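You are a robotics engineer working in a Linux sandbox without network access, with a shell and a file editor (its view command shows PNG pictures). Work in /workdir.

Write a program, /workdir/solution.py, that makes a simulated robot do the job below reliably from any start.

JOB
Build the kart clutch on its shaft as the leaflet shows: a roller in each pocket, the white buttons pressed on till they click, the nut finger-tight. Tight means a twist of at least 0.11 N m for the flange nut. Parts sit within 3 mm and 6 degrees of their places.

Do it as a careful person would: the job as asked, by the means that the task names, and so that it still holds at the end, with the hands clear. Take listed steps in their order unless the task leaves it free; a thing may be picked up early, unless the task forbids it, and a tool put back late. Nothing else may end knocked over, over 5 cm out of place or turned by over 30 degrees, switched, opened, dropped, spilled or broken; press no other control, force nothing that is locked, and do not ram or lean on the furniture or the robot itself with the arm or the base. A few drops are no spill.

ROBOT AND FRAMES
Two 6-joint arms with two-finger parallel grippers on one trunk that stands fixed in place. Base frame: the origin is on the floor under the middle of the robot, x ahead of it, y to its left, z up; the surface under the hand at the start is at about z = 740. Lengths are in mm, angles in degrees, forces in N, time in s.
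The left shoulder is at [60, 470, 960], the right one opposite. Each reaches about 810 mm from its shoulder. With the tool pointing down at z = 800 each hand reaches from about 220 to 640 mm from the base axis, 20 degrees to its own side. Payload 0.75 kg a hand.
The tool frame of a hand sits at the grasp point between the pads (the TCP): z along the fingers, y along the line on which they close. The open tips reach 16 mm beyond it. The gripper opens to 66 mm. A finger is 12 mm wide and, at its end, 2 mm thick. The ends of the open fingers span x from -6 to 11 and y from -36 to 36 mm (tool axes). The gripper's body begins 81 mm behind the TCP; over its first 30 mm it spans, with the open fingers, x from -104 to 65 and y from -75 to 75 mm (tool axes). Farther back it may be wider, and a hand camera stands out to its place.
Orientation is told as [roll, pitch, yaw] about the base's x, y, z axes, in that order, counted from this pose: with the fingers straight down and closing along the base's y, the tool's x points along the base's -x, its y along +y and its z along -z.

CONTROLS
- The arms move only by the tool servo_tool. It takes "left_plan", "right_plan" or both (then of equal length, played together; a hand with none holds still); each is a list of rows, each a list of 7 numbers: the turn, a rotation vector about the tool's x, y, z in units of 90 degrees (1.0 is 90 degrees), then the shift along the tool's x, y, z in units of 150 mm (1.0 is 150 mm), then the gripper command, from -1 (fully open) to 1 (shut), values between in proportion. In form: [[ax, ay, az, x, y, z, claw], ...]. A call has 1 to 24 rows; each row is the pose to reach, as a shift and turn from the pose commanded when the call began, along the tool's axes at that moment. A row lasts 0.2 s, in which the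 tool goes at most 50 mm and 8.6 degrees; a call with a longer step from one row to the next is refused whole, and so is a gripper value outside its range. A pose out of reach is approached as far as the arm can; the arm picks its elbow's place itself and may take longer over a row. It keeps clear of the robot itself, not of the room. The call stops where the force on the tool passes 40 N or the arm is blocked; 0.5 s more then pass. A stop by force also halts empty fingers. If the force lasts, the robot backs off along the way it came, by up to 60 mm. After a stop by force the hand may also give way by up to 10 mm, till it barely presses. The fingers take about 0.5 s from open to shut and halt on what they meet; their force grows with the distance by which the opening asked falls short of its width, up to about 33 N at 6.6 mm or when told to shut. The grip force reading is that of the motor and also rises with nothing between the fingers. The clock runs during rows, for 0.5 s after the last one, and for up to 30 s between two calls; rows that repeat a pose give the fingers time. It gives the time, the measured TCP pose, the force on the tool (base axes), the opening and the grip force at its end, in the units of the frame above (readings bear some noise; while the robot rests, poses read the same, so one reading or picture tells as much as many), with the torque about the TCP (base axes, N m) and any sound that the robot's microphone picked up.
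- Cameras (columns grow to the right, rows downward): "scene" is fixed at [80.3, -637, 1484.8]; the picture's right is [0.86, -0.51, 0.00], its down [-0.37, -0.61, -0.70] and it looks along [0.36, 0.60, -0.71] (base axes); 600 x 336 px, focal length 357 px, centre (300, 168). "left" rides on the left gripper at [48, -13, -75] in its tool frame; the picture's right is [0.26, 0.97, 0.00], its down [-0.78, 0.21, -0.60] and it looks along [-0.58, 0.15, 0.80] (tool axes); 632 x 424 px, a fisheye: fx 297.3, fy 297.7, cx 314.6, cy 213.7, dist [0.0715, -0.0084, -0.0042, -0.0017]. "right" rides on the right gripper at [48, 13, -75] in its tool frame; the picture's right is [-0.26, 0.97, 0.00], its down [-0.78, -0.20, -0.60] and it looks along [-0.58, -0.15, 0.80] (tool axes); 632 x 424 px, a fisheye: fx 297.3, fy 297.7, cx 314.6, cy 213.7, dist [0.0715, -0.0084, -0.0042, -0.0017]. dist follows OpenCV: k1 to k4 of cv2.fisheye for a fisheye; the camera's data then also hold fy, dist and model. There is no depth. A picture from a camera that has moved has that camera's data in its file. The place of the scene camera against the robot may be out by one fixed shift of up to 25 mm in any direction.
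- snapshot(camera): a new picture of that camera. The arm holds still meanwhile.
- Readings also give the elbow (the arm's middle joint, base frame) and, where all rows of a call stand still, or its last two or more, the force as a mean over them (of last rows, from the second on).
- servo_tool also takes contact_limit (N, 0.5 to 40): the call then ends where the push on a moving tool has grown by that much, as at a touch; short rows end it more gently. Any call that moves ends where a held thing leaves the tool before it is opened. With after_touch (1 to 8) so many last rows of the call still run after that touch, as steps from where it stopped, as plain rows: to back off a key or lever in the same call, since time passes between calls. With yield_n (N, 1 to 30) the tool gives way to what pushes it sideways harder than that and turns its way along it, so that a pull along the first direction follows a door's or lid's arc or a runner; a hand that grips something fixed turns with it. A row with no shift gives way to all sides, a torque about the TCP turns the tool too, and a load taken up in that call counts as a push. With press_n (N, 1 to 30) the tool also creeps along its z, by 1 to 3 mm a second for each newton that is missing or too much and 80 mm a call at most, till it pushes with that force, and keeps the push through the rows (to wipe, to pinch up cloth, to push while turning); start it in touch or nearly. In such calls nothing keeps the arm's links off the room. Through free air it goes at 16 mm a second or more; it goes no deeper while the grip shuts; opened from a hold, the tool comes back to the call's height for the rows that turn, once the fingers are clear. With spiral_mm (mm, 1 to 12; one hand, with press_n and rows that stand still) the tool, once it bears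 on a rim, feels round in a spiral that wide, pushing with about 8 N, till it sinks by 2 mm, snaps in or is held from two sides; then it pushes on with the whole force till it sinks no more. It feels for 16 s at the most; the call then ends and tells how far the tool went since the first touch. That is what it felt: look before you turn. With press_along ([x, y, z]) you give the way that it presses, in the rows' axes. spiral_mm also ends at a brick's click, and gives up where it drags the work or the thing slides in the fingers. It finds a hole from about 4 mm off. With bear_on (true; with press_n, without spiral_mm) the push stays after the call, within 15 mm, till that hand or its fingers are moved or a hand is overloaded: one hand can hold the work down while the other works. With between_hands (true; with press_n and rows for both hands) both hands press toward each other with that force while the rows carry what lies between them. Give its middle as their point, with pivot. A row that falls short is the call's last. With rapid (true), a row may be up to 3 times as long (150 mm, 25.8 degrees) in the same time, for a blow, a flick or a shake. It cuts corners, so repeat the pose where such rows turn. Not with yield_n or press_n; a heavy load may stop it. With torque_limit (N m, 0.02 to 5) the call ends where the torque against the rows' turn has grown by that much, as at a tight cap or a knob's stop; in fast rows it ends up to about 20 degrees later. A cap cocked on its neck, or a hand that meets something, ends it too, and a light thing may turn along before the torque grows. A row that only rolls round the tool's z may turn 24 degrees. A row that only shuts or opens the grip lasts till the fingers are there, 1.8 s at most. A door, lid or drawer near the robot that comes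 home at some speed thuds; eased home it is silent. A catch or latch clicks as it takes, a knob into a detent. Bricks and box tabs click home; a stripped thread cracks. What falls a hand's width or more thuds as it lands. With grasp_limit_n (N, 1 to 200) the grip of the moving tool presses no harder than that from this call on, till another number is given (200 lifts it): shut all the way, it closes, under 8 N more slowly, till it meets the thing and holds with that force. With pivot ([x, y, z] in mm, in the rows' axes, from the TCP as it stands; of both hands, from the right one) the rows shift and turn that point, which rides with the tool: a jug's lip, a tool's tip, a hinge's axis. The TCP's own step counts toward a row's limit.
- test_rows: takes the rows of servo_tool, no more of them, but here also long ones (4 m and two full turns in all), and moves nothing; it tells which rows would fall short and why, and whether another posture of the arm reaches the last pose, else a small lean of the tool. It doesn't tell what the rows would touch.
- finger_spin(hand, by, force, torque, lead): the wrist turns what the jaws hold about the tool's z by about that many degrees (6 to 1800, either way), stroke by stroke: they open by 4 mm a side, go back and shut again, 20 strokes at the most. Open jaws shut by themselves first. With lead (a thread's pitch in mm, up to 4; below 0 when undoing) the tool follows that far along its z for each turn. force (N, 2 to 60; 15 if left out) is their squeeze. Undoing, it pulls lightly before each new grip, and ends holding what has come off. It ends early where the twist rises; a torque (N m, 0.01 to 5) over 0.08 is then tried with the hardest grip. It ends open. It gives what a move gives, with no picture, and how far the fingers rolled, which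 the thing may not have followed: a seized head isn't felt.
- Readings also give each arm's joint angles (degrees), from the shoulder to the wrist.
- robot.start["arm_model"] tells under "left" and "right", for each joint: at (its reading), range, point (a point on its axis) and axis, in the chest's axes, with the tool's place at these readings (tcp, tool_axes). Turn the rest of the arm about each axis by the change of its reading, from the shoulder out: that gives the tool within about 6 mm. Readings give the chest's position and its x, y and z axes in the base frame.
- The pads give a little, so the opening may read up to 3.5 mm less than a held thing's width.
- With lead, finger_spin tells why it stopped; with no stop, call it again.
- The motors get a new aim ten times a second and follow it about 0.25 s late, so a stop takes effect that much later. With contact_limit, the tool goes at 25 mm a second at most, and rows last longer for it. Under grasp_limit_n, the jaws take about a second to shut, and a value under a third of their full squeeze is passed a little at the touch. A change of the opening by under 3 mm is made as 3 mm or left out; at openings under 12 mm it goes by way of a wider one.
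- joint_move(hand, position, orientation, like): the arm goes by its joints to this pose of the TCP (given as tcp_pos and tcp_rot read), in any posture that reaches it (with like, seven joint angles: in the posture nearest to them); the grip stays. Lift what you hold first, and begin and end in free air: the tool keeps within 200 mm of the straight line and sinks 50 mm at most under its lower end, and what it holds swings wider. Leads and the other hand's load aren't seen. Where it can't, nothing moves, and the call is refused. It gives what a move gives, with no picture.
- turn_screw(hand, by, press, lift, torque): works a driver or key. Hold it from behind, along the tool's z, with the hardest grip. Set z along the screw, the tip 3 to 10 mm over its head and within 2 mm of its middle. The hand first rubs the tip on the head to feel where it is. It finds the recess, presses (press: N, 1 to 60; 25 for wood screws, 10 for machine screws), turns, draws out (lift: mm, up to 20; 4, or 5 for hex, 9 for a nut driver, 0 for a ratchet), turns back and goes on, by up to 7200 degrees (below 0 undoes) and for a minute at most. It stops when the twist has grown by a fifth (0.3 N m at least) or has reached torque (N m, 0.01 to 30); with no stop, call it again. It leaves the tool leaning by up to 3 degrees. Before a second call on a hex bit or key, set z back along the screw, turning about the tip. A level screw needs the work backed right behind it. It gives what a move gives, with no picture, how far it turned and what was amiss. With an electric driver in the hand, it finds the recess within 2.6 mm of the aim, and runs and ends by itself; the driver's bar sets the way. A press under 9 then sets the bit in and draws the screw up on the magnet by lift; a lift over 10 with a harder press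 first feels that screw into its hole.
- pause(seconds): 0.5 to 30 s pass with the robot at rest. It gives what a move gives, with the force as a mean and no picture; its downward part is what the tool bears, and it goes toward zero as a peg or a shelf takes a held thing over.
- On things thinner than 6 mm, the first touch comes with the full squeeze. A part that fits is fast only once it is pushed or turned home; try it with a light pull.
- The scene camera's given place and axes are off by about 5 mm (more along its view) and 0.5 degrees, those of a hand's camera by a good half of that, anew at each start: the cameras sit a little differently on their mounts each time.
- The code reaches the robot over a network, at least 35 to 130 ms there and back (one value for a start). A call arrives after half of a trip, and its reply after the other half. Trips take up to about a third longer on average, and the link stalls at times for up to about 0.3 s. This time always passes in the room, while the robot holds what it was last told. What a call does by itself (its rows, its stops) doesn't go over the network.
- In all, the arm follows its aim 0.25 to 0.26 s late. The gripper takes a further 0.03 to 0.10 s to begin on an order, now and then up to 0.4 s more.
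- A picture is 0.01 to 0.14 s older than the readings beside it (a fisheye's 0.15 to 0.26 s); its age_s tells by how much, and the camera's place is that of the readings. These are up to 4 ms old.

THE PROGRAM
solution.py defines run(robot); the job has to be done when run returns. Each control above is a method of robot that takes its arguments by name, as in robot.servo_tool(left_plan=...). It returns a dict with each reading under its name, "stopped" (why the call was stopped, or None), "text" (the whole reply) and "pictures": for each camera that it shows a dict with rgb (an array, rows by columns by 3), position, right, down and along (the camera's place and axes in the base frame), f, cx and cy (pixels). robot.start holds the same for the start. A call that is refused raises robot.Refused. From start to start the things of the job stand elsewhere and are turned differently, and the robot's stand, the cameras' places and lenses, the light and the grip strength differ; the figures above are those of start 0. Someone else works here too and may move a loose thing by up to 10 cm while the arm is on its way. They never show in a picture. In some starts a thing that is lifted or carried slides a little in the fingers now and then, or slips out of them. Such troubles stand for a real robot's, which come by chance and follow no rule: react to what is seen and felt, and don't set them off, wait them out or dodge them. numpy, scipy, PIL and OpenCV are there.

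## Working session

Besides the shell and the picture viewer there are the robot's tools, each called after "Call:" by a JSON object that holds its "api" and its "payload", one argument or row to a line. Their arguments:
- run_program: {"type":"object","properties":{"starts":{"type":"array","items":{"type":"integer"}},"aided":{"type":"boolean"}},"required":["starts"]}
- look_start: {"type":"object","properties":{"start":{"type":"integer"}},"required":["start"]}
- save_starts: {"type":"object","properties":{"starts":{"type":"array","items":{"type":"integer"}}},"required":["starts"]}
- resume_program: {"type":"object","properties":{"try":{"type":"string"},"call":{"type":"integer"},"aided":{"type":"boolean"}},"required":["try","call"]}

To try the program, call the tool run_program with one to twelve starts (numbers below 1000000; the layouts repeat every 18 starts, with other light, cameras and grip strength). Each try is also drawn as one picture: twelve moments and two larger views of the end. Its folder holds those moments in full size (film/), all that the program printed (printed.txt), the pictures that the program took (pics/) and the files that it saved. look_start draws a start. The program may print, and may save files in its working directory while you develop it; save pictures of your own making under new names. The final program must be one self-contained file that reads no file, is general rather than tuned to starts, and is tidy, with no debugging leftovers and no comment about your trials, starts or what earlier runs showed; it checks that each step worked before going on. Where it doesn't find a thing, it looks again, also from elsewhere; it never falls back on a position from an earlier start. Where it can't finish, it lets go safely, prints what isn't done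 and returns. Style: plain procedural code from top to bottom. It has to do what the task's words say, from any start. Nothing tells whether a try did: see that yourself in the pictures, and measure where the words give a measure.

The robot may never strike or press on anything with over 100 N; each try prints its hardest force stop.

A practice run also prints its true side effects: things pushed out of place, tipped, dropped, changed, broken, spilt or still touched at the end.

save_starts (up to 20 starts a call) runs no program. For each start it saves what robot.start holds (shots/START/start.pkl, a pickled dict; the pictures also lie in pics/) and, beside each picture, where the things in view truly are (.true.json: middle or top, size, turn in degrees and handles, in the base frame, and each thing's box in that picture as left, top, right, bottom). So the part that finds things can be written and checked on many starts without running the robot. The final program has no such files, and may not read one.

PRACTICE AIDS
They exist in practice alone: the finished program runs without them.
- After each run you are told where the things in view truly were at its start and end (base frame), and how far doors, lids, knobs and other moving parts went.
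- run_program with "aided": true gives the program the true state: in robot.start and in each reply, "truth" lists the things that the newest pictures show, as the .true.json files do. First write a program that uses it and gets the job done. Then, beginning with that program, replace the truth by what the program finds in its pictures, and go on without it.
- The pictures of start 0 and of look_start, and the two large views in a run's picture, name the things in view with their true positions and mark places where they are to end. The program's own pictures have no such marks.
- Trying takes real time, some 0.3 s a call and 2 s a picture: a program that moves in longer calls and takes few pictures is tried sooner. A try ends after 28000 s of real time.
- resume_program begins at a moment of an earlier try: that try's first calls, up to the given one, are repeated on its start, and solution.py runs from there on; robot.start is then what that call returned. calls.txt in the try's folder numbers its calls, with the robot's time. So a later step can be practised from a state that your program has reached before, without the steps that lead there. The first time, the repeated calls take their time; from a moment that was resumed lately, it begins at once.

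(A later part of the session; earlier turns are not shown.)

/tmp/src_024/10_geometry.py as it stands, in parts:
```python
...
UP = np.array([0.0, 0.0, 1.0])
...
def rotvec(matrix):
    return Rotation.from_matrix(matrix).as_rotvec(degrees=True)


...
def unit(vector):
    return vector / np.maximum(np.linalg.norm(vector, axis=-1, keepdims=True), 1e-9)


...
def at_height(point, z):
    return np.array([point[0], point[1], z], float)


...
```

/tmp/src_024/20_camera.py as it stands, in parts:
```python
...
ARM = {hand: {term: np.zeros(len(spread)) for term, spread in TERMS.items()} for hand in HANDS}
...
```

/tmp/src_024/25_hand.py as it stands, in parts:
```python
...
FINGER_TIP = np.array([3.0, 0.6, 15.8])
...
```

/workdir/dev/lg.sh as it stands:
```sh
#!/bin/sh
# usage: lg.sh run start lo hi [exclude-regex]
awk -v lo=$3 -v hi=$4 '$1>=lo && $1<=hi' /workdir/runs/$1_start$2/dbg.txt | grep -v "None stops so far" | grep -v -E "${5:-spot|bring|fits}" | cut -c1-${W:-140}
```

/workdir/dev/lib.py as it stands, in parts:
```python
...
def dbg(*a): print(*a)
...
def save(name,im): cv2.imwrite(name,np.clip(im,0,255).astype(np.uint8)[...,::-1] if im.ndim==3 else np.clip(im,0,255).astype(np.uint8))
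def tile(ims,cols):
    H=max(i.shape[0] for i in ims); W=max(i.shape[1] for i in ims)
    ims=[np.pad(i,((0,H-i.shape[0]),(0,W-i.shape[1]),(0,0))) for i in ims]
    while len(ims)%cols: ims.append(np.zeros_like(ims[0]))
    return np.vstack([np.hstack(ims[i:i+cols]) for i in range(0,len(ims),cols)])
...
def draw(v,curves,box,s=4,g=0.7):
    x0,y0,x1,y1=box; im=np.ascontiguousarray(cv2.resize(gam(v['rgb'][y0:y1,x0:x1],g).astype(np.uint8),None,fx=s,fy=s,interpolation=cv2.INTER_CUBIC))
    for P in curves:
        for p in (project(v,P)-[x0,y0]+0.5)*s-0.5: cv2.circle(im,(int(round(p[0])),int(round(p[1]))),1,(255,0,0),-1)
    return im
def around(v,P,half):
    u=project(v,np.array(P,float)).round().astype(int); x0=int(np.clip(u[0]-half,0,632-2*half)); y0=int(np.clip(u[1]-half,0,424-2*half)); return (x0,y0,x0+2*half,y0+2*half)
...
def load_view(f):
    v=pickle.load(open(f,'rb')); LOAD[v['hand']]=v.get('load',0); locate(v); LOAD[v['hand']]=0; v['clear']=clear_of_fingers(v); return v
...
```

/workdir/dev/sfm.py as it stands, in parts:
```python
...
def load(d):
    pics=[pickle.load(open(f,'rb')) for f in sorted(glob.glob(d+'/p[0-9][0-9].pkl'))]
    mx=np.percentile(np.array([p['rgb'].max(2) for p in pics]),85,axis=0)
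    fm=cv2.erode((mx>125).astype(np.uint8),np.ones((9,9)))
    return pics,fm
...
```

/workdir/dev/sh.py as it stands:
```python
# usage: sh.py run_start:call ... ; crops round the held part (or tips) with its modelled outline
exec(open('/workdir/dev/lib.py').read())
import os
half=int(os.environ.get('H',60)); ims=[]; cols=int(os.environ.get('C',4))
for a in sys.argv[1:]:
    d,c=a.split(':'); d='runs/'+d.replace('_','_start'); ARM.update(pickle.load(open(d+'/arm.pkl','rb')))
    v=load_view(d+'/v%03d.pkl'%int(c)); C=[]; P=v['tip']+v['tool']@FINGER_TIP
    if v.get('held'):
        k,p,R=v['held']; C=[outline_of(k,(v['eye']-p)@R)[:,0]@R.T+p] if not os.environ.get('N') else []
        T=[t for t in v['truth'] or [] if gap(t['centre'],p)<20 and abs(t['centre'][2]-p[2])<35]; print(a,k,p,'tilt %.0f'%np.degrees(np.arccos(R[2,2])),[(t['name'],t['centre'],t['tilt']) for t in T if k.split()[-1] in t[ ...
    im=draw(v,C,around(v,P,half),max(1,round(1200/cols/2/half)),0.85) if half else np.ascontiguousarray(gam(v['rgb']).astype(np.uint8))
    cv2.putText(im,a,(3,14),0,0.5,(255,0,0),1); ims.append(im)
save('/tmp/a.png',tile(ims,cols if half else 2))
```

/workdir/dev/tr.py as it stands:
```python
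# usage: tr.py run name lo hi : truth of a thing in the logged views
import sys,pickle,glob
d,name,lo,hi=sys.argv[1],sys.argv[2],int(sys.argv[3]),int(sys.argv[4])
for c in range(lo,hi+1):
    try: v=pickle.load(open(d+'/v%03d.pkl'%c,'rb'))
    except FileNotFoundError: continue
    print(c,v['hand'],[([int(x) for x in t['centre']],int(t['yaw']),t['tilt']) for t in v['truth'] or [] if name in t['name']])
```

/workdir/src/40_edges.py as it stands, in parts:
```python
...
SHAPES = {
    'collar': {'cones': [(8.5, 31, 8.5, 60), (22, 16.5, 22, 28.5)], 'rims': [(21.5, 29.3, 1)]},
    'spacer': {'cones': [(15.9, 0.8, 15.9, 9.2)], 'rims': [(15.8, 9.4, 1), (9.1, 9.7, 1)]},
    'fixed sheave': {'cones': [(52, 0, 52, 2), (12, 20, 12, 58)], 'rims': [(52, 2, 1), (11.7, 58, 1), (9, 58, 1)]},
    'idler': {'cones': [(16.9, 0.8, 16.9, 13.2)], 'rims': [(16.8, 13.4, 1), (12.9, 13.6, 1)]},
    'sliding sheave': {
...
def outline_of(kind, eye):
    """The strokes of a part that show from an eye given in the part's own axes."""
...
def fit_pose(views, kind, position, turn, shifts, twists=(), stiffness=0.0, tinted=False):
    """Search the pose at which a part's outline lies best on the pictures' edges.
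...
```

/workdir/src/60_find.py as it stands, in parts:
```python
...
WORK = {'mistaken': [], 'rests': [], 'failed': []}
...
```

```bash
cd /workdir; cat > dev/tgrip.py <<'E'
exec(open('/workdir/dev/lib.py').read())
import re
def cases(want):
  for d in sorted(glob.glob('runs/025_*')+glob.glob('runs/024_*')):
    L=open(d+'/dbg.txt').read().split('\n'); kind=None; first=False
    ss=sorted(glob.glob(d+'/s*.pkl'),key=lambda f:int(f.split('/s')[-1][:-4]))
    if len(ss)<2: continue
    S=pickle.load(open(ss[1],'rb')); ARM.update(S['ARM']); WORK.update(S['WORK'])
    for i,l in enumerate(L):
        if ' == ' in l: kind=l.split()[2]; head=l; first=True
        if kind==want and 'regrip' in l and first:
            first=False; c=int(l.split()[0]); v=load_view(d+'/v%03d.pkl'%c)
            if not v['truth']: continue
            k,p,R=v['held']; T=sorted([t for t in v['truth'] if kind in t['name']],key=lambda t:np.linalg.norm(t['centre']-p))
            sh=[t for t in v['truth'] if 'sliding' in t['name']]
            m=[x for x in L[i:i+8] if ' sheave [' in x]
            if not T or not sh or not m: continue
            off=np.array([float(x) for x in re.search(r'\[(.*)\]',m[0]).group(1).split()])
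            true=np.array(T[0]['centre'])-at_height(sh[0]['centre'],740)+WORK['axis']+off
            yield d[5:]+':%d'%c,head.split()[-1],v,k,p,R,true,T[0]
if __name__=='__main__':
  E=[]
  for name,lean,v,k,p,R,true,T in cases(sys.argv[1]):
    x,y,z=v['tool'].T; f=unit(np.cross(y,UP)); B=np.array([f,np.cross(UP,f),UP])
    fits=[fit_pose([v],k,p,R,[0.7*x,0.7*y],tinted=k=='roller'),fit_pose([v],k,p,R,[7*x,0.7*y,7*z],[],0.04),fit_pose([v],k,p,R,[7*x,1.2*y,7*z],[],0.1,k=='roller'),
          fit_pose([v],k,p,R,[7*x,0.7*y,7*z],[16*y],0.04)]
    e=[B@(q[0]-true) for q in fits]; E.append(e)
    print(name,lean,T['tilt'],*[np.round(a,1) for a in e],np.round([100*q[2] for q in fits]).astype(int),'%.0f'%(rotvec(fits[3][1]@R.T)@y))
  E=np.array(E); print('median',np.median(E,0),'mad',np.median(np.abs(E-np.median(E,0)),0)*1.5,sep='\n')
E
python3 dev/tgrip.py button | tr -s ' ' | cut -c1-150
```

```text
024_start10:451 -100/-45 1 [-1. -0.4 -0.5] [-0.1 -0.3 1.7] [-0.3 -0.4 1. ] [-0.2 -0.6 1.4] [50 53 53 52] 1
024_start10:483 -100/-45 3 [-1.2 -0.4 -2.2] [-0.5 -0.2 0.3] [-0.7 -0.2 -0.4] [-0.4 -0.2 0.9] [49 50 49 50] 1
024_start10:533 -100/-45 0 [-0.6 -1.7 -2.4] [-0. -1.5 -0.4] [-0.2 -1.5 -1.1] [-5.4 -1.7 -3.9] [49 51 50 53] 16
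024_start10:577 -180/-45 3 [2. 0.3 3.6] [0.1 0.4 2.6] [0.2 0.4 2.7] [0.8 0.5 5.7] [37 47 47 52] 5
024_start10:629 -180/-45 0 [-1.3 -0.3 -2.4] [-3.4 -0.1 -3.4] [-0.5 0. 0.5] [-6.2 -0.2 -3.1] [49 41 54 49] 16
024_start12:408 -90/-55 1 [-1.4 -0.4 -1.5] [-0.6 -0.1 0.2] [-0.8 -0.2 -0.4] [-0.2 0. 1.3] [55 54 55 57] 2
024_start14:380 -90/-55 1 [-0.6 -1. -0.9] [-0.4 -0.9 -0.6] [-0.5 -0.9 -0.7] [-0.3 -0.9 -0.2] [58 58 58 59] 1
024_start14:417 -180/-55 1 [-1.5 -0.3 -0.5] [-1.6 -0.3 -0.7] [-1.5 -0.3 -0.6] [-1.4 -0.3 -0.1] [59 59 59 59] 1
024_start14:481 -100/-45 5 [ 0.4 -0.5 6.6] [ 2.8 -0. 8.4] [ 2.6 -0. 8. ] [-2.4 -0.4 8.5] [32 50 50 51] 16
024_start14:564 -100/-45 1 [-1. -0.1 0.1] [-0.8 -0.1 0.7] [-0.7 -0.1 0.2] [-0.8 -0.1 0.5] [59 59 60 59] -0
024_start15:479 -170/-50 11 [-1.4 -1.5 5.8] [ 1.5 -1.1 5.6] [ 1.5 -1.1 5.5] [ 0.6 -0.9 3.1] [28 43 43 43] -2
024_start15:541 -180/-45 1 [-1.8 0.4 -1.6] [-4.7 0.8 -4.4] [-1.3 0.3 -0.3] [-3.4 0.7 -4.3] [53 45 54 52] -9
024_start15:577 -100/-55 0 [-2.3 -0.4 -1.7] [-1.4 -0.3 -0.4] [-1.6 -0.4 -0.8] [-1.8 -0.4 -1. ] [54 54 54 55] -1
024_start16:429 -100/-55 2 [ 1.1 -0.4 -0.4] [ 1. -0.5 -0.7] [ 1.1 -0.4 -0.5] [ 1.1 -0.4 -0.3] [54 54 54 55] 1
024_start16:484 -180/-45 3 [-0.7 0.7 1.6] [-0.6 0.8 2.2] [-0.6 0.8 2. ] [1.3 0.6 5.2] [53 53 53 59] -6
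024_start16:534 -100/-45 5 [-1. 1.3 2.2] [-1. 1.1 1.6] [-1. 1.2 1.7] [-0.5 1.4 3.7] [47 48 48 52] 3
024_start17:425 170/-45 1 [-0.2 0.1 0.1] [-1.7 0.8 -4.3] [ 0. 0.8 -0.2] [-0.1 0.8 -0.5] [41 35 44 44] 1
024_start17:460 -180/-55 2 [0.6 0. 1.9] [0.6 0.3 2.2] [0.6 0.3 2.1] [0.6 0.3 2. ] [53 55 55 55] 0
024_start17:513 -180/-45 1 [-1.2 0.5 1.6] [-1.1 0.6 2.2] [-1.1 0.6 2.1] [-1.2 0.5 1.8] [56 56 56 56] 1
024_start19:442 -180/-50 0 [-1.5 -0.8 -1.4] [-0.3 -0.3 1.3] [-0.8 -0.3 0.2] [-0.2 -0.4 1.3] [47 49 48 49] -0
024_start19:473 -110/-50 0 [-1.3 0.8 0.7] [-0.7 0.7 2.2] [-0.7 0.7 2. ] [-0.4 0.6 3. ] [53 54 54 55] 1
024_start19:505 -110/-45 2 [-0.6 0.4 -1.4] [0.5 1.2 3.9] [-0. 0.9 1.6] [1.2 1. 0.1] [47 51 48 51] 8
024_start6:431 -160/-55 1 [-0.3 -0.8 -1.5] [-0.3 -0.8 -1.4] [-0.2 -0.8 -1.2] [-0.3 -0.8 -1.4] [61 61 61 61] -0
024_start6:476 -170/-50 0 [-1.5 0.4 -1.6] [-0.7 0.4 0.2] [-0.9 0.4 -0.3] [-0.5 0.5 0.9] [51 52 52 53] 0
024_start6:532 -180/-45 2 [-1.1 -0.6 0.3] [ 0.2 -0.6 4.6] [-0.1 -0.7 3.5] [ 0.3 -0.6 5.3] [48 52 51 52] 1
024_start7:386 -80/-55 0 [-1.4 0.1 -1.9] [-0.4 0.5 0.1] [-0.7 0.4 -0.4] [-0.4 0.5 0.1] [58 59 59 59] 0
024_start8:418 -180/-55 2 [-0.9 -0.4 -1.2] [-0.3 -0.1 -0. ] [-0.5 -0.2 -0.3] [-0.2 -0.1 0.2] [49 49 49 50] 1
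024_start8:490 90/-45 1 [-0.6 0.4 -0.3] [-0.3 0.2 0.6] [-0.4 0.2 0.3] [-0.1 0.2 1.3] [51 51 51 51] 1
024_start9:379 -100/-45 5 [-0.8 -1.2 3.3] [ 0.4 -1. 4.3] [ 0.2 -0.9 3.9] [-3. -0.9 4.4] [42 49 48 59] 16
024_start9:513 -90/-45 0 [-1.7 -0.7 -2.4] [-0.9 -0.5 -0.4] [-1.2 -0.7 -1.7] [-1.1 -0.6 -1.2] [49 52 51 52] 0
024_start9:569 -180/-45 0 [-0.8 -0.1 -2. ] [0.3 0.2 1.2] [0.1 0.1 0.5] [1.5 0.1 1.4] [43 49 48 52] -8
025_start30:408 -160/-55 0 [0.5 0.3 0.6] [-0. 0.5 -0.4] [ 0.1 0.5 -0.1] [-3. 0.6 -1.3] [51 50 50 55] 13
025_start30:443 -170/-55 0 [-0.2 -0.5 -0.7] [-0. -0.4 -0.2] [-0.1 -0.4 -0.3] [ 0.1 -0.3 0.1] [53 52 52 53] 1
025_start30:498 -180/-50 0 [-1.3 0.3 0.2] [-1. 0.4 0.7] [-1. 0.4 0.6] [-1. 0.4 0.4] [54 55 55 55] -0
025_start33:478 -180/-45 176 [-1. 2.3 1.5] [1.8 1.5 1.2] [1.8 1.5 0.9] [-2.6 1.2 5.5] [44 58 59 64] 14
025_start33:545 -180/-45 2 [-2.4 -1.1 -2.4] [-1.8 -0.9 -0.7] [-1.8 -0.9 -0.9] [ 0.1 -1. 1. ] [49 50 50 53] -7
025_start33:592 -90/-45 2 [-1.7 0.1 -2.9] [-0.2 0.6 1.4] [-0.5 0.5 0.3] [-0.1 0.6 1.6] [55 62 61 62] 0
025_start33:630 -170/-55 0 [-1.1 0.2 -0.6] [-1. 0.3 -0.3] [-1. 0.4 -0.3] [-0.9 0.4 0.1] [54 54 54 54] 0
025_start33:678 -180/-45 1 [-0.4 1.3 0.9] [-0.2 1.4 1.7] [-0.3 1.4 1.5] [-0.3 1.4 1.5] [54 54 54 54] -0
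025_start35:468 -180/-45 1 [-0.1 0.4 1. ] [-2.8 0.7 -3.1] [-1.9 0.5 -1.2] [-2.1 0.8 -3.8] [49 46 45 51] -7
025_start35:506 -180/-55 1 [-0.1 -0.2 0.2] [ 0.3 -0. 1. ] [ 0.1 -0.1 0.6] [0.4 0. 1.4] [53 54 53 55] 2
025_start35:596 -180/-45 1 [-1. -0.1 -2.9] [-0.1 0.2 0.1] [-0.3 0.1 -0.6] [-1.6 0.4 -1.1] [42 44 44 44] 5
025_start35:644 -100/-45 0 [-1.3 -0.3 -0.8] [-0.5 -0.3 1.5] [-0.9 -0.6 -0.3] [-0.3 -0.5 1.4] [49 53 52 53] 2
025_start37:439 -180/-45 4 [-0.4 0.5 -3.2] [1. 0.7 1.3] [0.7 0.7 0.2] [0.9 0.7 1.4] [50 57 56 57] -0
025_start37:474 -100/-45 1 [-2.2 1. -0.7] [-1.7 1.3 1.3] [-1.8 1.3 1. ] [-1.6 1.2 1.7] [58 60 60 60] 0
025_start37:505 -110/-45 1 [-1.1 -0.5 -0.4] [-0.8 -0.4 1. ] [-0.8 -0.4 0.8] [-0.8 -0.4 0.9] [48 49 49 49] 0
median
[[-1.02 -0.11 -0.55]
 [-0.37 0.1 0.67]
 [-0.47 0.08 0.22]
 [-0.36 0.08 0.97]]
mad
[[0.61 0.67 1.67]
 [0.82 0.7 1.55]
 [0.7 0.7 1.11]
 [1.06 0.76 1.48]]
```

```bash
cd /workdir; cat > /tmp/t.py <<'E'
exec(open('/workdir/dev/tgrip.py').read().split("if __name__")[0])
ims=[]
for name,lean,v,k,p,R,true,T in cases('button'):
    if name in ('024_start14:481','024_start15:479','024_start9:379','024_start10:577'):
        x,y,z=v['tool'].T
        f=fit_pose([v],k,p,R,[7*x,1.2*y,7*z],[],0.1)
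        g=fit_pose([v],k,true,R,[1.5*x,1.2*y,1.5*z],[15*y],0.0)
        print(name,T,(true-p)@v['tool'],f[2],g[2],rotvec(g[1]@R.T)@y, v['width'])
        P=v['tip']+v['tool']@FINGER_TIP
        for q,RR in ((None,None),f[:2],g[:2]):
            C=[outline_of(k,(v['eye']-q)@RR)[:,0]@RR.T+q] if q is not None else []
            ims.append(draw(v,C,around(v,p,45),4,0.9))
save('/tmp/a.png',tile([ims[3*i+j] for j in range(3) for i in range(len(ims)//3)],4))
E
python3 /tmp/t.py
```

```text
024_start10:577 {'name': 'slide button', 'centre': [467.0, -85.0, 853.0], 'size': [13.0, 13.0, 21.0], 'yaw': 159.0, 'tilt': 3, 'foot_top_z': [842.0, 864.0]} [-0.38 -0.34  3.95] 0.46599614783773724 0.4984992566599557 2.07510733126063 11.5
024_start14:481 {'name': 'slide button', 'centre': [495.0, -150.0, 851.0], 'size': [13.0, 13.0, 21.0], 'yaw': -89.0, 'tilt': 5, 'foot_top_z': [840.0, 862.0]} [-5.09 -0.63  4.95] 0.49695529113405124 0.500790062388361 5.0467567955931285 11.5
024_start15:479 {'name': 'slide button', 'centre': [490.0, 29.0, 853.0], 'size': [13.0, 13.0, 21.0], 'yaw': -170.0, 'tilt': 11, 'foot_top_z': [842.0, 865.0]} [-6.05  0.66  2.62] 0.4260996448294698 0.4034342937723061 -8.210828288177725 11.8
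024_start9:379 {'name': 'slide button', 'centre': [532.0, -92.0, 854.0], 'size': [13.0, 13.0, 21.0], 'yaw': -89.0, 'tilt': 5, 'foot_top_z': [843.0, 865.0]} [-3.63  0.27  1.87] 0.4844950496345221 0.4958867448747293 1.1066889117450425 11.9
```

View /tmp/a.png

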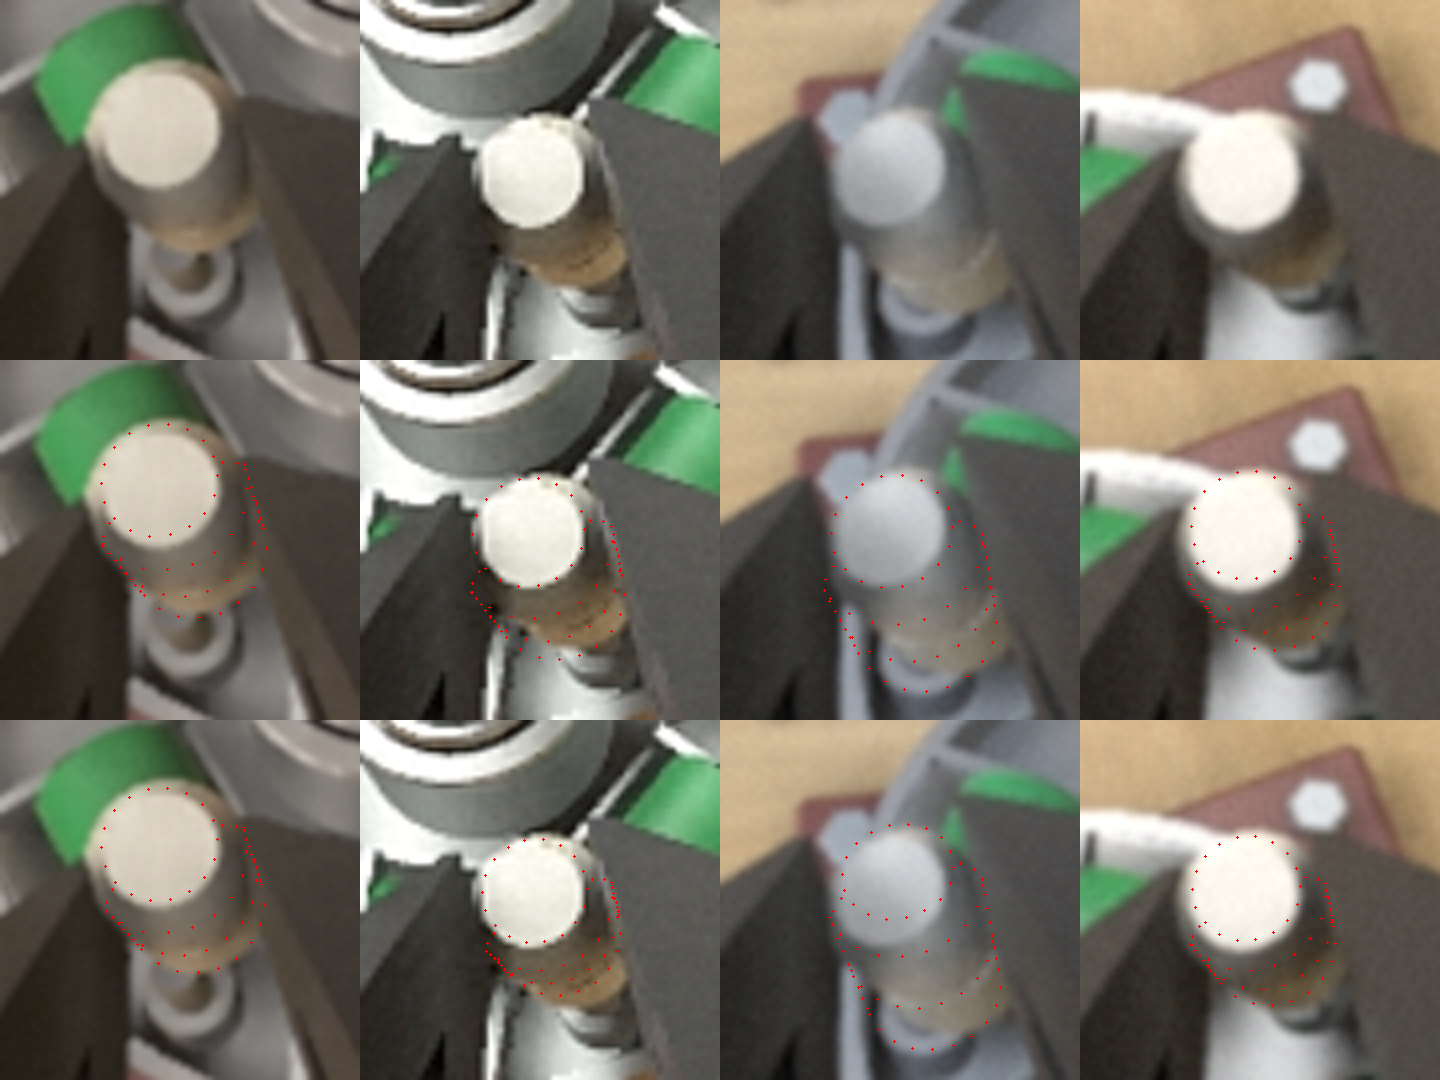

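```bash
cd /workdir; python3 dev/tgrip.py roller | tr -s ' ' | cut -c1-150 > /tmp/r.txt; tail -10 /tmp/r.txt; python3 - <<'E'
import re
n=0
for l in open('/tmp/r.txt'):
    a=re.findall(r'\[([^\]]*)\]',l)
    if len(a)==5:
        n+=1; e=[[float(x) for x in b.split()] for b in a[:4]]
        if max(abs(x) for b in e[:3] for x in b)>3.2: print(l.strip())
print(n)
E
```

```text
median
[[ 0.96 -0.03 -0.02]
 [ 1.71 -0.04 -1.97]
 [ 1.49 -0.02 -1.13]
 [ 1.73 -0.09 -1.84]]
mad
[[0.61 0.67 0.5 ]
 [1.27 0.66 1.53]
 [0.77 0.73 1.02]
 [1.06 0.71 1.36]]
024_start10:306 46/0 90 [ 1.4 -0.4 -0.5] [ 3.1 -0.7 -3.9] [ 1.9 -0.7 -1.8] [ 3. -0.8 -3.9] [48 61 49 62] -6
024_start10:426 49/19 89 [ 2.1 -0.2 -0.7] [ 3.8 -0.1 -2.3] [ 3.2 -0.2 -1.8] [ 3. -0.1 -1.7] [39 55 40 60] -9
024_start12:197 59/30 90 [ 2.4 -0.2 -0.6] [ 7. 0.1 -3.4] [ 2.9 -0.2 -0.9] [ 5.6 -0.1 -2.3] [38 48 39 51] -7
024_start12:383 -122/10 90 [ 1.3 -0.1 0.1] [ 3.9 0.7 -3.8] [ 2.4 0.7 -1.6] [ 3.7 0.7 -3.7] [48 57 50 60] 7
024_start15:277 179/-19 90 [ 0.5 -0.1 -0.4] [ 0.4 -0.3 -4.2] [ 0.8 -0.2 -1.8] [ 0.7 -0.3 -4.3] [41 53 42 57] 5
024_start15:305 -58/20 90 [2. 1. 0.7] [ 4. 1.2 -1.5] [ 3.3 1.2 -0.7] [ 4. 1.2 -1.5] [53 64 55 65] 0
024_start15:410 -62/35 89 [-2.7 2.1 -1. ] [-4.5 1.8 -7.1] [-1.6 1.9 -1. ] [-4.9 1.8 -6.1] [21 42 22 45] 7
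024_start16:314 60/0 89 [ 1. 0.6 -0.1] [ 2.5 -0.2 -3.5] [ 2. 0. -2.6] [ 2.1 -0.2 -2.4] [37 66 42 67] 5
024_start16:381 60/0 90 [ 1.4 -0.2 -0. ] [ 2.4 -0.8 -3.6] [ 1.5 -0.7 -0.4] [ 1.4 -1.2 0.3] [42 48 41 50] -5
024_start17:235 80/10 91 [ 1.3 -0.8 0.3] [ 2.1 0.4 -6.2] [ 1.2 -0.7 0.3] [ 2.1 0.4 -6.2] [37 51 37 52] 1
024_start17:260 25/10 90 [-0.2 0.6 0.6] [ 2.5 0.2 -3.6] [ 0.3 0.5 -0.2] [ 0.5 0.5 -0.1] [43 52 44 49] -2
024_start17:306 -161/-19 89 [ 0.7 0.9 -0.4] [ 0.9 0.8 -3.5] [ 0.8 0.7 -2.1] [ 1.2 0.6 -3.9] [45 56 47 57] -4
024_start17:397 -39/29 91 [ 1.8 -0.3 0.6] [ 3.1 -0.1 -0.4] [ 3.3 -0.1 -0.5] [ 3.7 0.1 -0.9] [25 44 28 45] -1
024_start19:347 -94/0 90 [ 0.1 -0.3 0.3] [ 2.1 -0.3 -3.6] [ 1.1 -0.3 -1.7] [ 1.8 -0.4 -2.9] [48 52 51 52] -0
024_start19:415 22/10 90 [ 1.1 -0.5 -0.6] [ 3. -0.3 -3.7] [ 1.8 -0.5 -1.8] [ 1.8 -0.4 -2.2] [42 63 43 62] -3
024_start4:212 30/0 90 [ 0.7 1.7 -0.4] [ 2.8 1.5 -5.2] [ 1.1 1.5 -1.3] [ 2.3 1.5 -3.9] [44 52 44 54] -8
024_start4:237 -89/0 91 [ 0.2 -0.3 -0.5] [ 1.5 -0.2 -3.3] [ 1. -0.6 -2.5] [ 1.8 -0.2 -3.8] [39 50 42 50] 3
024_start6:243 59/19 90 [ 2.8 -0.8 0. ] [ 5.1 -1. -2.5] [ 3.2 -0.8 -0.3] [ 5. -0.9 -2.2] [48 55 48 58] -7
024_start6:267 58/30 93 [ 2.6 -0.2 0.3] [ 5.1 -0.4 -1.5] [ 3.4 -0.4 -0.4] [ 4.6 -0.4 -1.3] [23 51 25 55] 4
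024_start6:292 -5/40 91 [ 3. -0.5 -0.2] [ 5.5 -0.5 -1.6] [ 4.9 -0.7 -1. ] [ 5.1 -0.5 -1.3] [45 53 48 53] 2
024_start8:302 31/19 92 [2.1 0.3 0.1] [ 3.7 0.1 -1.9] [ 3.2 0.2 -1.1] [ 3.2 0.1 -1.5] [39 65 41 66] 4
024_start8:325 -87/-29 90 [ 0. 0.2 -1. ] [-0.9 0.4 6.8] [-0.2 0.5 -3.4] [-0.9 0.4 6.7] [45 49 48 49] 1
024_start9:328 66/19 91 [ 1.7 0.4 -0.1] [ 3.9 0.4 -2.6] [ 2. 0.3 -0.4] [ 3.8 0.4 -2.4] [43 69 44 69] -1
025_start21:316 -74/-10 90 [ 0.4 0.6 -0.7] [ 1.1 0.6 -3.3] [ 0.8 0.5 -2.7] [ 1.1 0.7 -3.4] [48 59 51 59] 2
025_start21:340 -14/19 90 [1.8 0.1 0.2] [ 3.3 -0.2 -1.5] [ 3.2 -0.2 -1.4] [ 1.8 -0.1 -0.6] [19 39 23 40] 7
025_start21:450 68/19 91 [ 2.7 1.6 -1.9] [ 4.1 0.9 -3.5] [ 3.4 0.9 -2.5] [ 4. 0.9 -3.4] [37 60 38 63] -11
025_start30:194 59/30 89 [ 1.2 -1.4 0.3] [ 3.3 -0.3 -1.5] [ 2.1 -0.8 -0.4] [ 2.7 -0.3 -1.3] [38 49 40 49] -7
025_start30:336 -65/19 89 [ 0.9 -0.4 -0. ] [-2.9 -0.5 -4.9] [ 1.6 -0.3 -0.7] [-3. -0.5 -5.4] [26 45 27 46] 3
025_start30:383 -126/0 90 [1.3 0.6 0.4] [-2.9 0. -6.6] [ 1.7 0.7 -0.3] [-3.7 0.1 -4.3] [28 36 29 38] -9
025_start33:305 29/19 90 [ 2. -0.2 0.5] [ 4.4 -0.2 -2. ] [ 2.2 -0.2 0.2] [ 4. -0.4 -1.6] [42 56 42 58] 7
025_start33:452 -25/40 89 [2.7 0.9 0.1] [-1.6 0.3 1. ] [ 3.7 0.5 -0.5] [2.2 0.5 0.1] [29 44 29 55] 11
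025_start35:261 31/19 91 [0.7 0.1 0.2] [ 4.1 0.5 -3.1] [ 1.8 -0.1 -0.9] [ 4. 0.5 -3. ] [38 67 40 69] 2
025_start35:334 -25/40 91 [ 1.5 -1.1 0.2] [-5.8 -0.7 2.1] [ 0.9 -0.6 0.3] [-6. -0.6 2.2] [ 1 44 1 46] 5
025_start35:443 156/-35 90 [1.2 0.5 0. ] [ 0.6 0.3 -3.7] [ 0.8 0.3 -2. ] [ 0.6 0.3 -3.7] [44 52 47 52] -1
025_start37:312 29/0 90 [ 0.9 -0.6 -0.2] [ 1.9 -0.7 -3.3] [ 1.5 -0.7 -1.6] [ 1.8 -0.7 -2.8] [39 53 41 54] 5
104
```

```bash
cd /workdir; cat > /tmp/t.py <<'E'
exec(open('/workdir/dev/tgrip.py').read().split("if __name__")[0])
ims=[]
for i,(name,lean,v,k,p,R,true,T) in enumerate(cases('roller')):
    if i%13==3 and len(ims)<8:
        P=v['tip']+v['tool']@FINGER_TIP
        x,y,z=v['tool'].T
        q,RR,s=fit_pose([v],k,true,R,[0.6*x,0.6*y,0.6*z],tinted=True)
        ims.append(draw(v,[outline_of(k,(v['eye']-q)@RR)[:,0]@RR.T+q],around(v,p,42),4,0.8))
save('/tmp/a.png',tile(ims,4))
E
python3 /tmp/t.py
```

```text
(no output)
```

View /tmp/a.png

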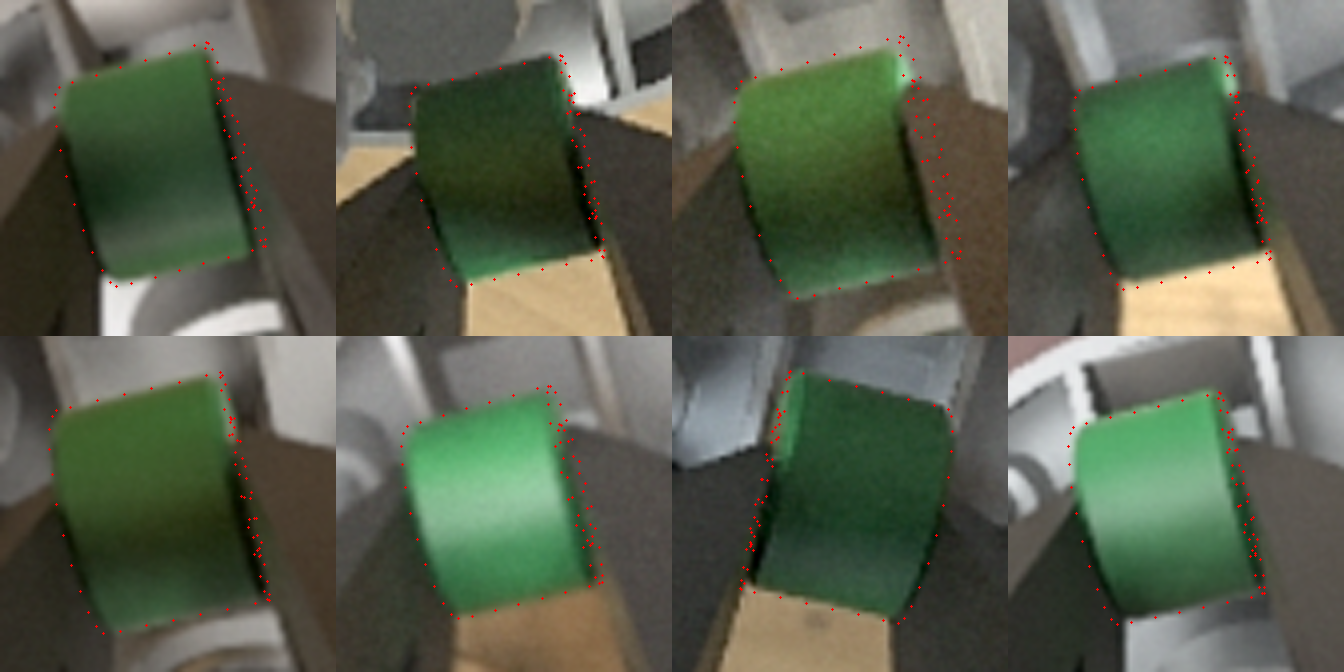

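```bash
cd /workdir; cat > /tmp/t.py <<'E'
exec(open('/workdir/dev/tgrip.py').read().split("if __name__")[0])
import copy
V=[(9,6.5,6.5,9),(9,6,6,9),(9,5.6,6.1,8.5),(8.8,5.8,5.8,8.8),(9,5.7,5.7,9)]
E=[[] for _ in V]
for i,(name,lean,v,k,p,R,true,T) in enumerate(cases('roller')):
    if i==0: print(T)
    if i%2: continue
    x,y,z=v['tool'].T; f=unit(np.cross(y,UP)); B=np.array([f,np.cross(UP,f),UP])
    for e,(r,h,h2,r2) in zip(E,V):
        SHAPES['roller']={'cones':[(r,-h,r,h)],'rims':[(r2,h2,1),(r2,-h2,-1),(5.5,h2,1),(5.5,-h2,-1)]}
        q,_,s=fit_pose([v],k,p,R,[6*x,1.2*y,6*z],[],0.02,True); e.append(np.r_[B@(q-true),100*s])
for v,e in zip(V,E): e=np.array(e); print(v,np.median(e,0),1.5*np.median(np.abs(e-np.median(e,0)),0),np.percentile(np.linalg.norm(e[:,:3],axis=1),[50,90,100]))
E
python3 /tmp/t.py
```

```text
{'name': 'roller weight', 'centre': [471.0, -135.0, 849.0], 'size': [18.0, 18.0, 13.0], 'yaw': -133.0, 'tilt': 90, 'foot_top_z': [839.0, 858.0]}
(9, 6.5, 6.5, 9) [ 2.06 -0.03 -2.17 45.49] [0.94 0.61 1.33 6.71] [3.21 4.64 5.65]
(9, 6, 6, 9) [ 1.69 -0.02 -1.47 45.43] [0.97 0.63 0.84 7.61] [2.51 3.78 5.11]
(9, 5.6, 6.1, 8.5) [ 1.23 -0.1  -0.91 43.76] [1.01 0.7  1.04 7.21] [2.01 3.54 4.54]
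(8.8, 5.8, 5.8, 8.8) [ 0.72  0.07 -0.09 42.9 ] [0.86 0.63 0.92 7.51] [1.19 3.24 4.09]
(9, 5.7, 5.7, 9) [ 1.39  0.1  -1.19 41.1 ] [0.93 0.65 0.87 7.1 ] [2.11 4.1  6.51]
```

```bash
cd /workdir; for r in 024 025; do for f in runs/${r}_*/dbg.txt; do grep -B0 -A1 'heard: snap' $f | grep press | awk -v f=$f '{printf "%s ", $NF}'; grep -c 'does not click' $f | tr '\n' ' '; echo $f; done; done | grep ']' ; python3 dev/tr.py runs/025_start33 button 540 600; dev/lg.sh 025 33 598 610; dev/lg.sh 024 10 483 502;  python3 dev/tr.py runs/024_start10 button 483 520
```

```text
26.2] 35.8] 24.9] 1 runs/024_start10/dbg.txt
25.4] 0 runs/024_start12/dbg.txt
27.4] 22.2] 18.3] 0 runs/024_start14/dbg.txt
] 15.8] 24.1] 0 runs/024_start15/dbg.txt
17.4] 15.2] 24.5] 0 runs/024_start16/dbg.txt
] 25.6] ] 0 runs/024_start17/dbg.txt
13.4] 19.7] 24.1] 0 runs/024_start19/dbg.txt
19.5] 23.1] 33.8] 0 runs/024_start6/dbg.txt
23.6] 0 runs/024_start7/dbg.txt
] 14.2] 0 runs/024_start8/dbg.txt
17.7] 21.6] 0 runs/024_start9/dbg.txt
] 21.8] 14.9] 0 runs/025_start30/dbg.txt
28.3] 20.7] 29.4] 1 runs/025_start33/dbg.txt
28.9] 20.7] 27.1] 0 runs/025_start35/dbg.txt
30.5] 15.1] 28.6] 0 runs/025_start37/dbg.txt
541 right [([356, -80, 747], -152, 90), ([267, -293, 746], -75, 90), ([274, -77, 746], -147, 90)]
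545 right [([478, -50, 860], -167, 2), ([267, -293, 746], -75, 90), ([274, -77, 746], -147, 90)]
550 right [([478, -48, 842], -167, 2), ([267, -293, 746], -75, 90), ([274, -77, 746], -147, 90)]
578 right [([277, 74, 746], -149, 90), ([267, -293, 746], -75, 90), ([274, -77, 746], -147, 90)]
582 right [([277, 74, 746], -149, 90), ([267, -293, 746], -75, 90), ([274, -77, 746], -147, 90)]
588 right [([278, 76, 747], -149, 90), ([267, -293, 746], -75, 90), ([274, -77, 746], -147, 90)]
592 right [([475, -48, 859], -55, 2), ([267, -293, 746], -75, 90), ([274, -77, 746], -147, 90)]
598 right [([479, -47, 841], -55, 3), ([267, -293, 746], -75, 90), ([274, -77, 746], -147, 90)]
598 sheave [ 1.  -0.8  0. ] 1.71 0.57
598 on pin [ 0.4 -1.9  1.7]
599 press 4.00 [0.5 0.9 2.1] [-1.2 -0.9  4.1]
600 press 8.00 [0.7 1.7 3.1] [-1.9 -2.   9.2]
601 press 12.00 [0.5 2.7 4.1] [-3.8 -4.  13.8]
602 press 16.00 [0.4 2.6 4.3] [-4.1 -4.6 17.5]
603 press 20.00 [0.4 2.7 4.4] [-3.2 -3.7 20.4]
604 press 24.00 [0.3 2.9 4.5] [-5.2 -4.4 23.8]
605   !! servo_tool None heard: snap | stops so far: 1, the hardest at 40 N
605 press 28.00 [-0.2  3.1  5.9] [-5.  -5.1 28.3]
483 regrip [ 1.7 -0.2 -2.8] 0.95 0.50 0.49
483 sheave [0.7 1.2 0. ] -0.32 0.67
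485 sink 15.72 6.72 [ 0.8  0.4 -7.4] [-2.8 -1.4  1.6]
486 sink 7.41 9.41 [ 0.6 -0.   0.7] [-4.  -2.1  2.7]
488 sheave [0.  0.9 0. ] -1.27 0.65
488 on pin [ 0.2 -1.5  1.1]
489 press 4.00 [-0.1  0.5  0.9] [0.1 0.1 5.3]
490 press 8.00 [-0.7  0.5  2. ] [2.6 1.5 9. ]
491 press 12.00 [-1.1  0.8  2.5] [ 0.9  0.6 12.9]
492 press 16.00 [-1.5  0.9  2.9] [ 3.4  1.9 17.1]
493 press 20.00 [-1.6  1.   3.2] [ 1.2  1.4 20.5]
494 press 24.00 [-1.8  1.1  3.5] [ 1.1  0.9 23.4]
495 press 28.00 [-2.2  1.1  4. ] [-0.6 -0.1 26.8]
496 press 32.00 [-2.3  1.1  4.4] [ 1.7  1.5 29.3]
497 press 36.00 [-2.4  1.8  5.1] [ 2.5  2.1 32.2]
498 press 39.76 [-2.5  2.6  6.6] [ 2.   2.  34.2]
499 press 42.35 [-2.3  3.3  9.6] [ 3.3  2.6 36.3]
500 press 43.69 [-2.3  3.3  9.8] [ 3.6  2.8 39.3]
501 SETBACK the button does not click
483 right [([534, -97, 860], -101, 3), ([611, -495, 746], 111, 90), ([487, -150, 839], -100, 0)]
488 right [([535, -96, 841], -101, 3), ([611, -495, 746], 111, 90), ([486, -150, 839], -101, 0)]
518 right [([278, -85, 746], 32, 90), ([611, -495, 746], 111, 90), ([489, -152, 839], -98, 0)]
```

```bash
cd /workdir; H=60 python3 dev/sh.py 025_33:545 025_33:550 025_33:592 025_33:598 024_10:483 024_10:$(ls runs/024_start10/v4[89]*.pkl | sed 's/.*v//;s/.pkl//' | awk '$1>483' | head -1) 025_35:596 025_35:615
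```

```text
025_33:545 button [474.92 -49.16 857.51] tilt 0 [('slide button', [478.0, -50.0, 860.0], 2)]
025_33:550 button [474.54 -46.84 839.62] tilt 1 [('slide button', [478.0, -48.0, 842.0], 2)]
025_33:592 button [472.33 -46.61 856.  ] tilt 0 [('slide button', [475.0, -48.0, 859.0], 2)]
025_33:598 button [475.49 -45.65 838.25] tilt 0 [('slide button', [479.0, -47.0, 841.0], 3)]
024_10:483 button [532.83 -95.16 857.81] tilt 0 [('slide button', [534.0, -97.0, 860.0], 3)]
024_10:488 button [532.23 -93.49 838.9 ] tilt 0 [('slide button', [535.0, -96.0, 841.0], 3)]
025_35:596 button [489.63  -6.19 860.26] tilt 1 [('slide button', [488.0, -3.0, 863.0], 1)]
025_35:615 button [493.01 -10.31 838.5 ] tilt 1 [('slide button', [492.0, -8.0, 841.0], 1)]
```

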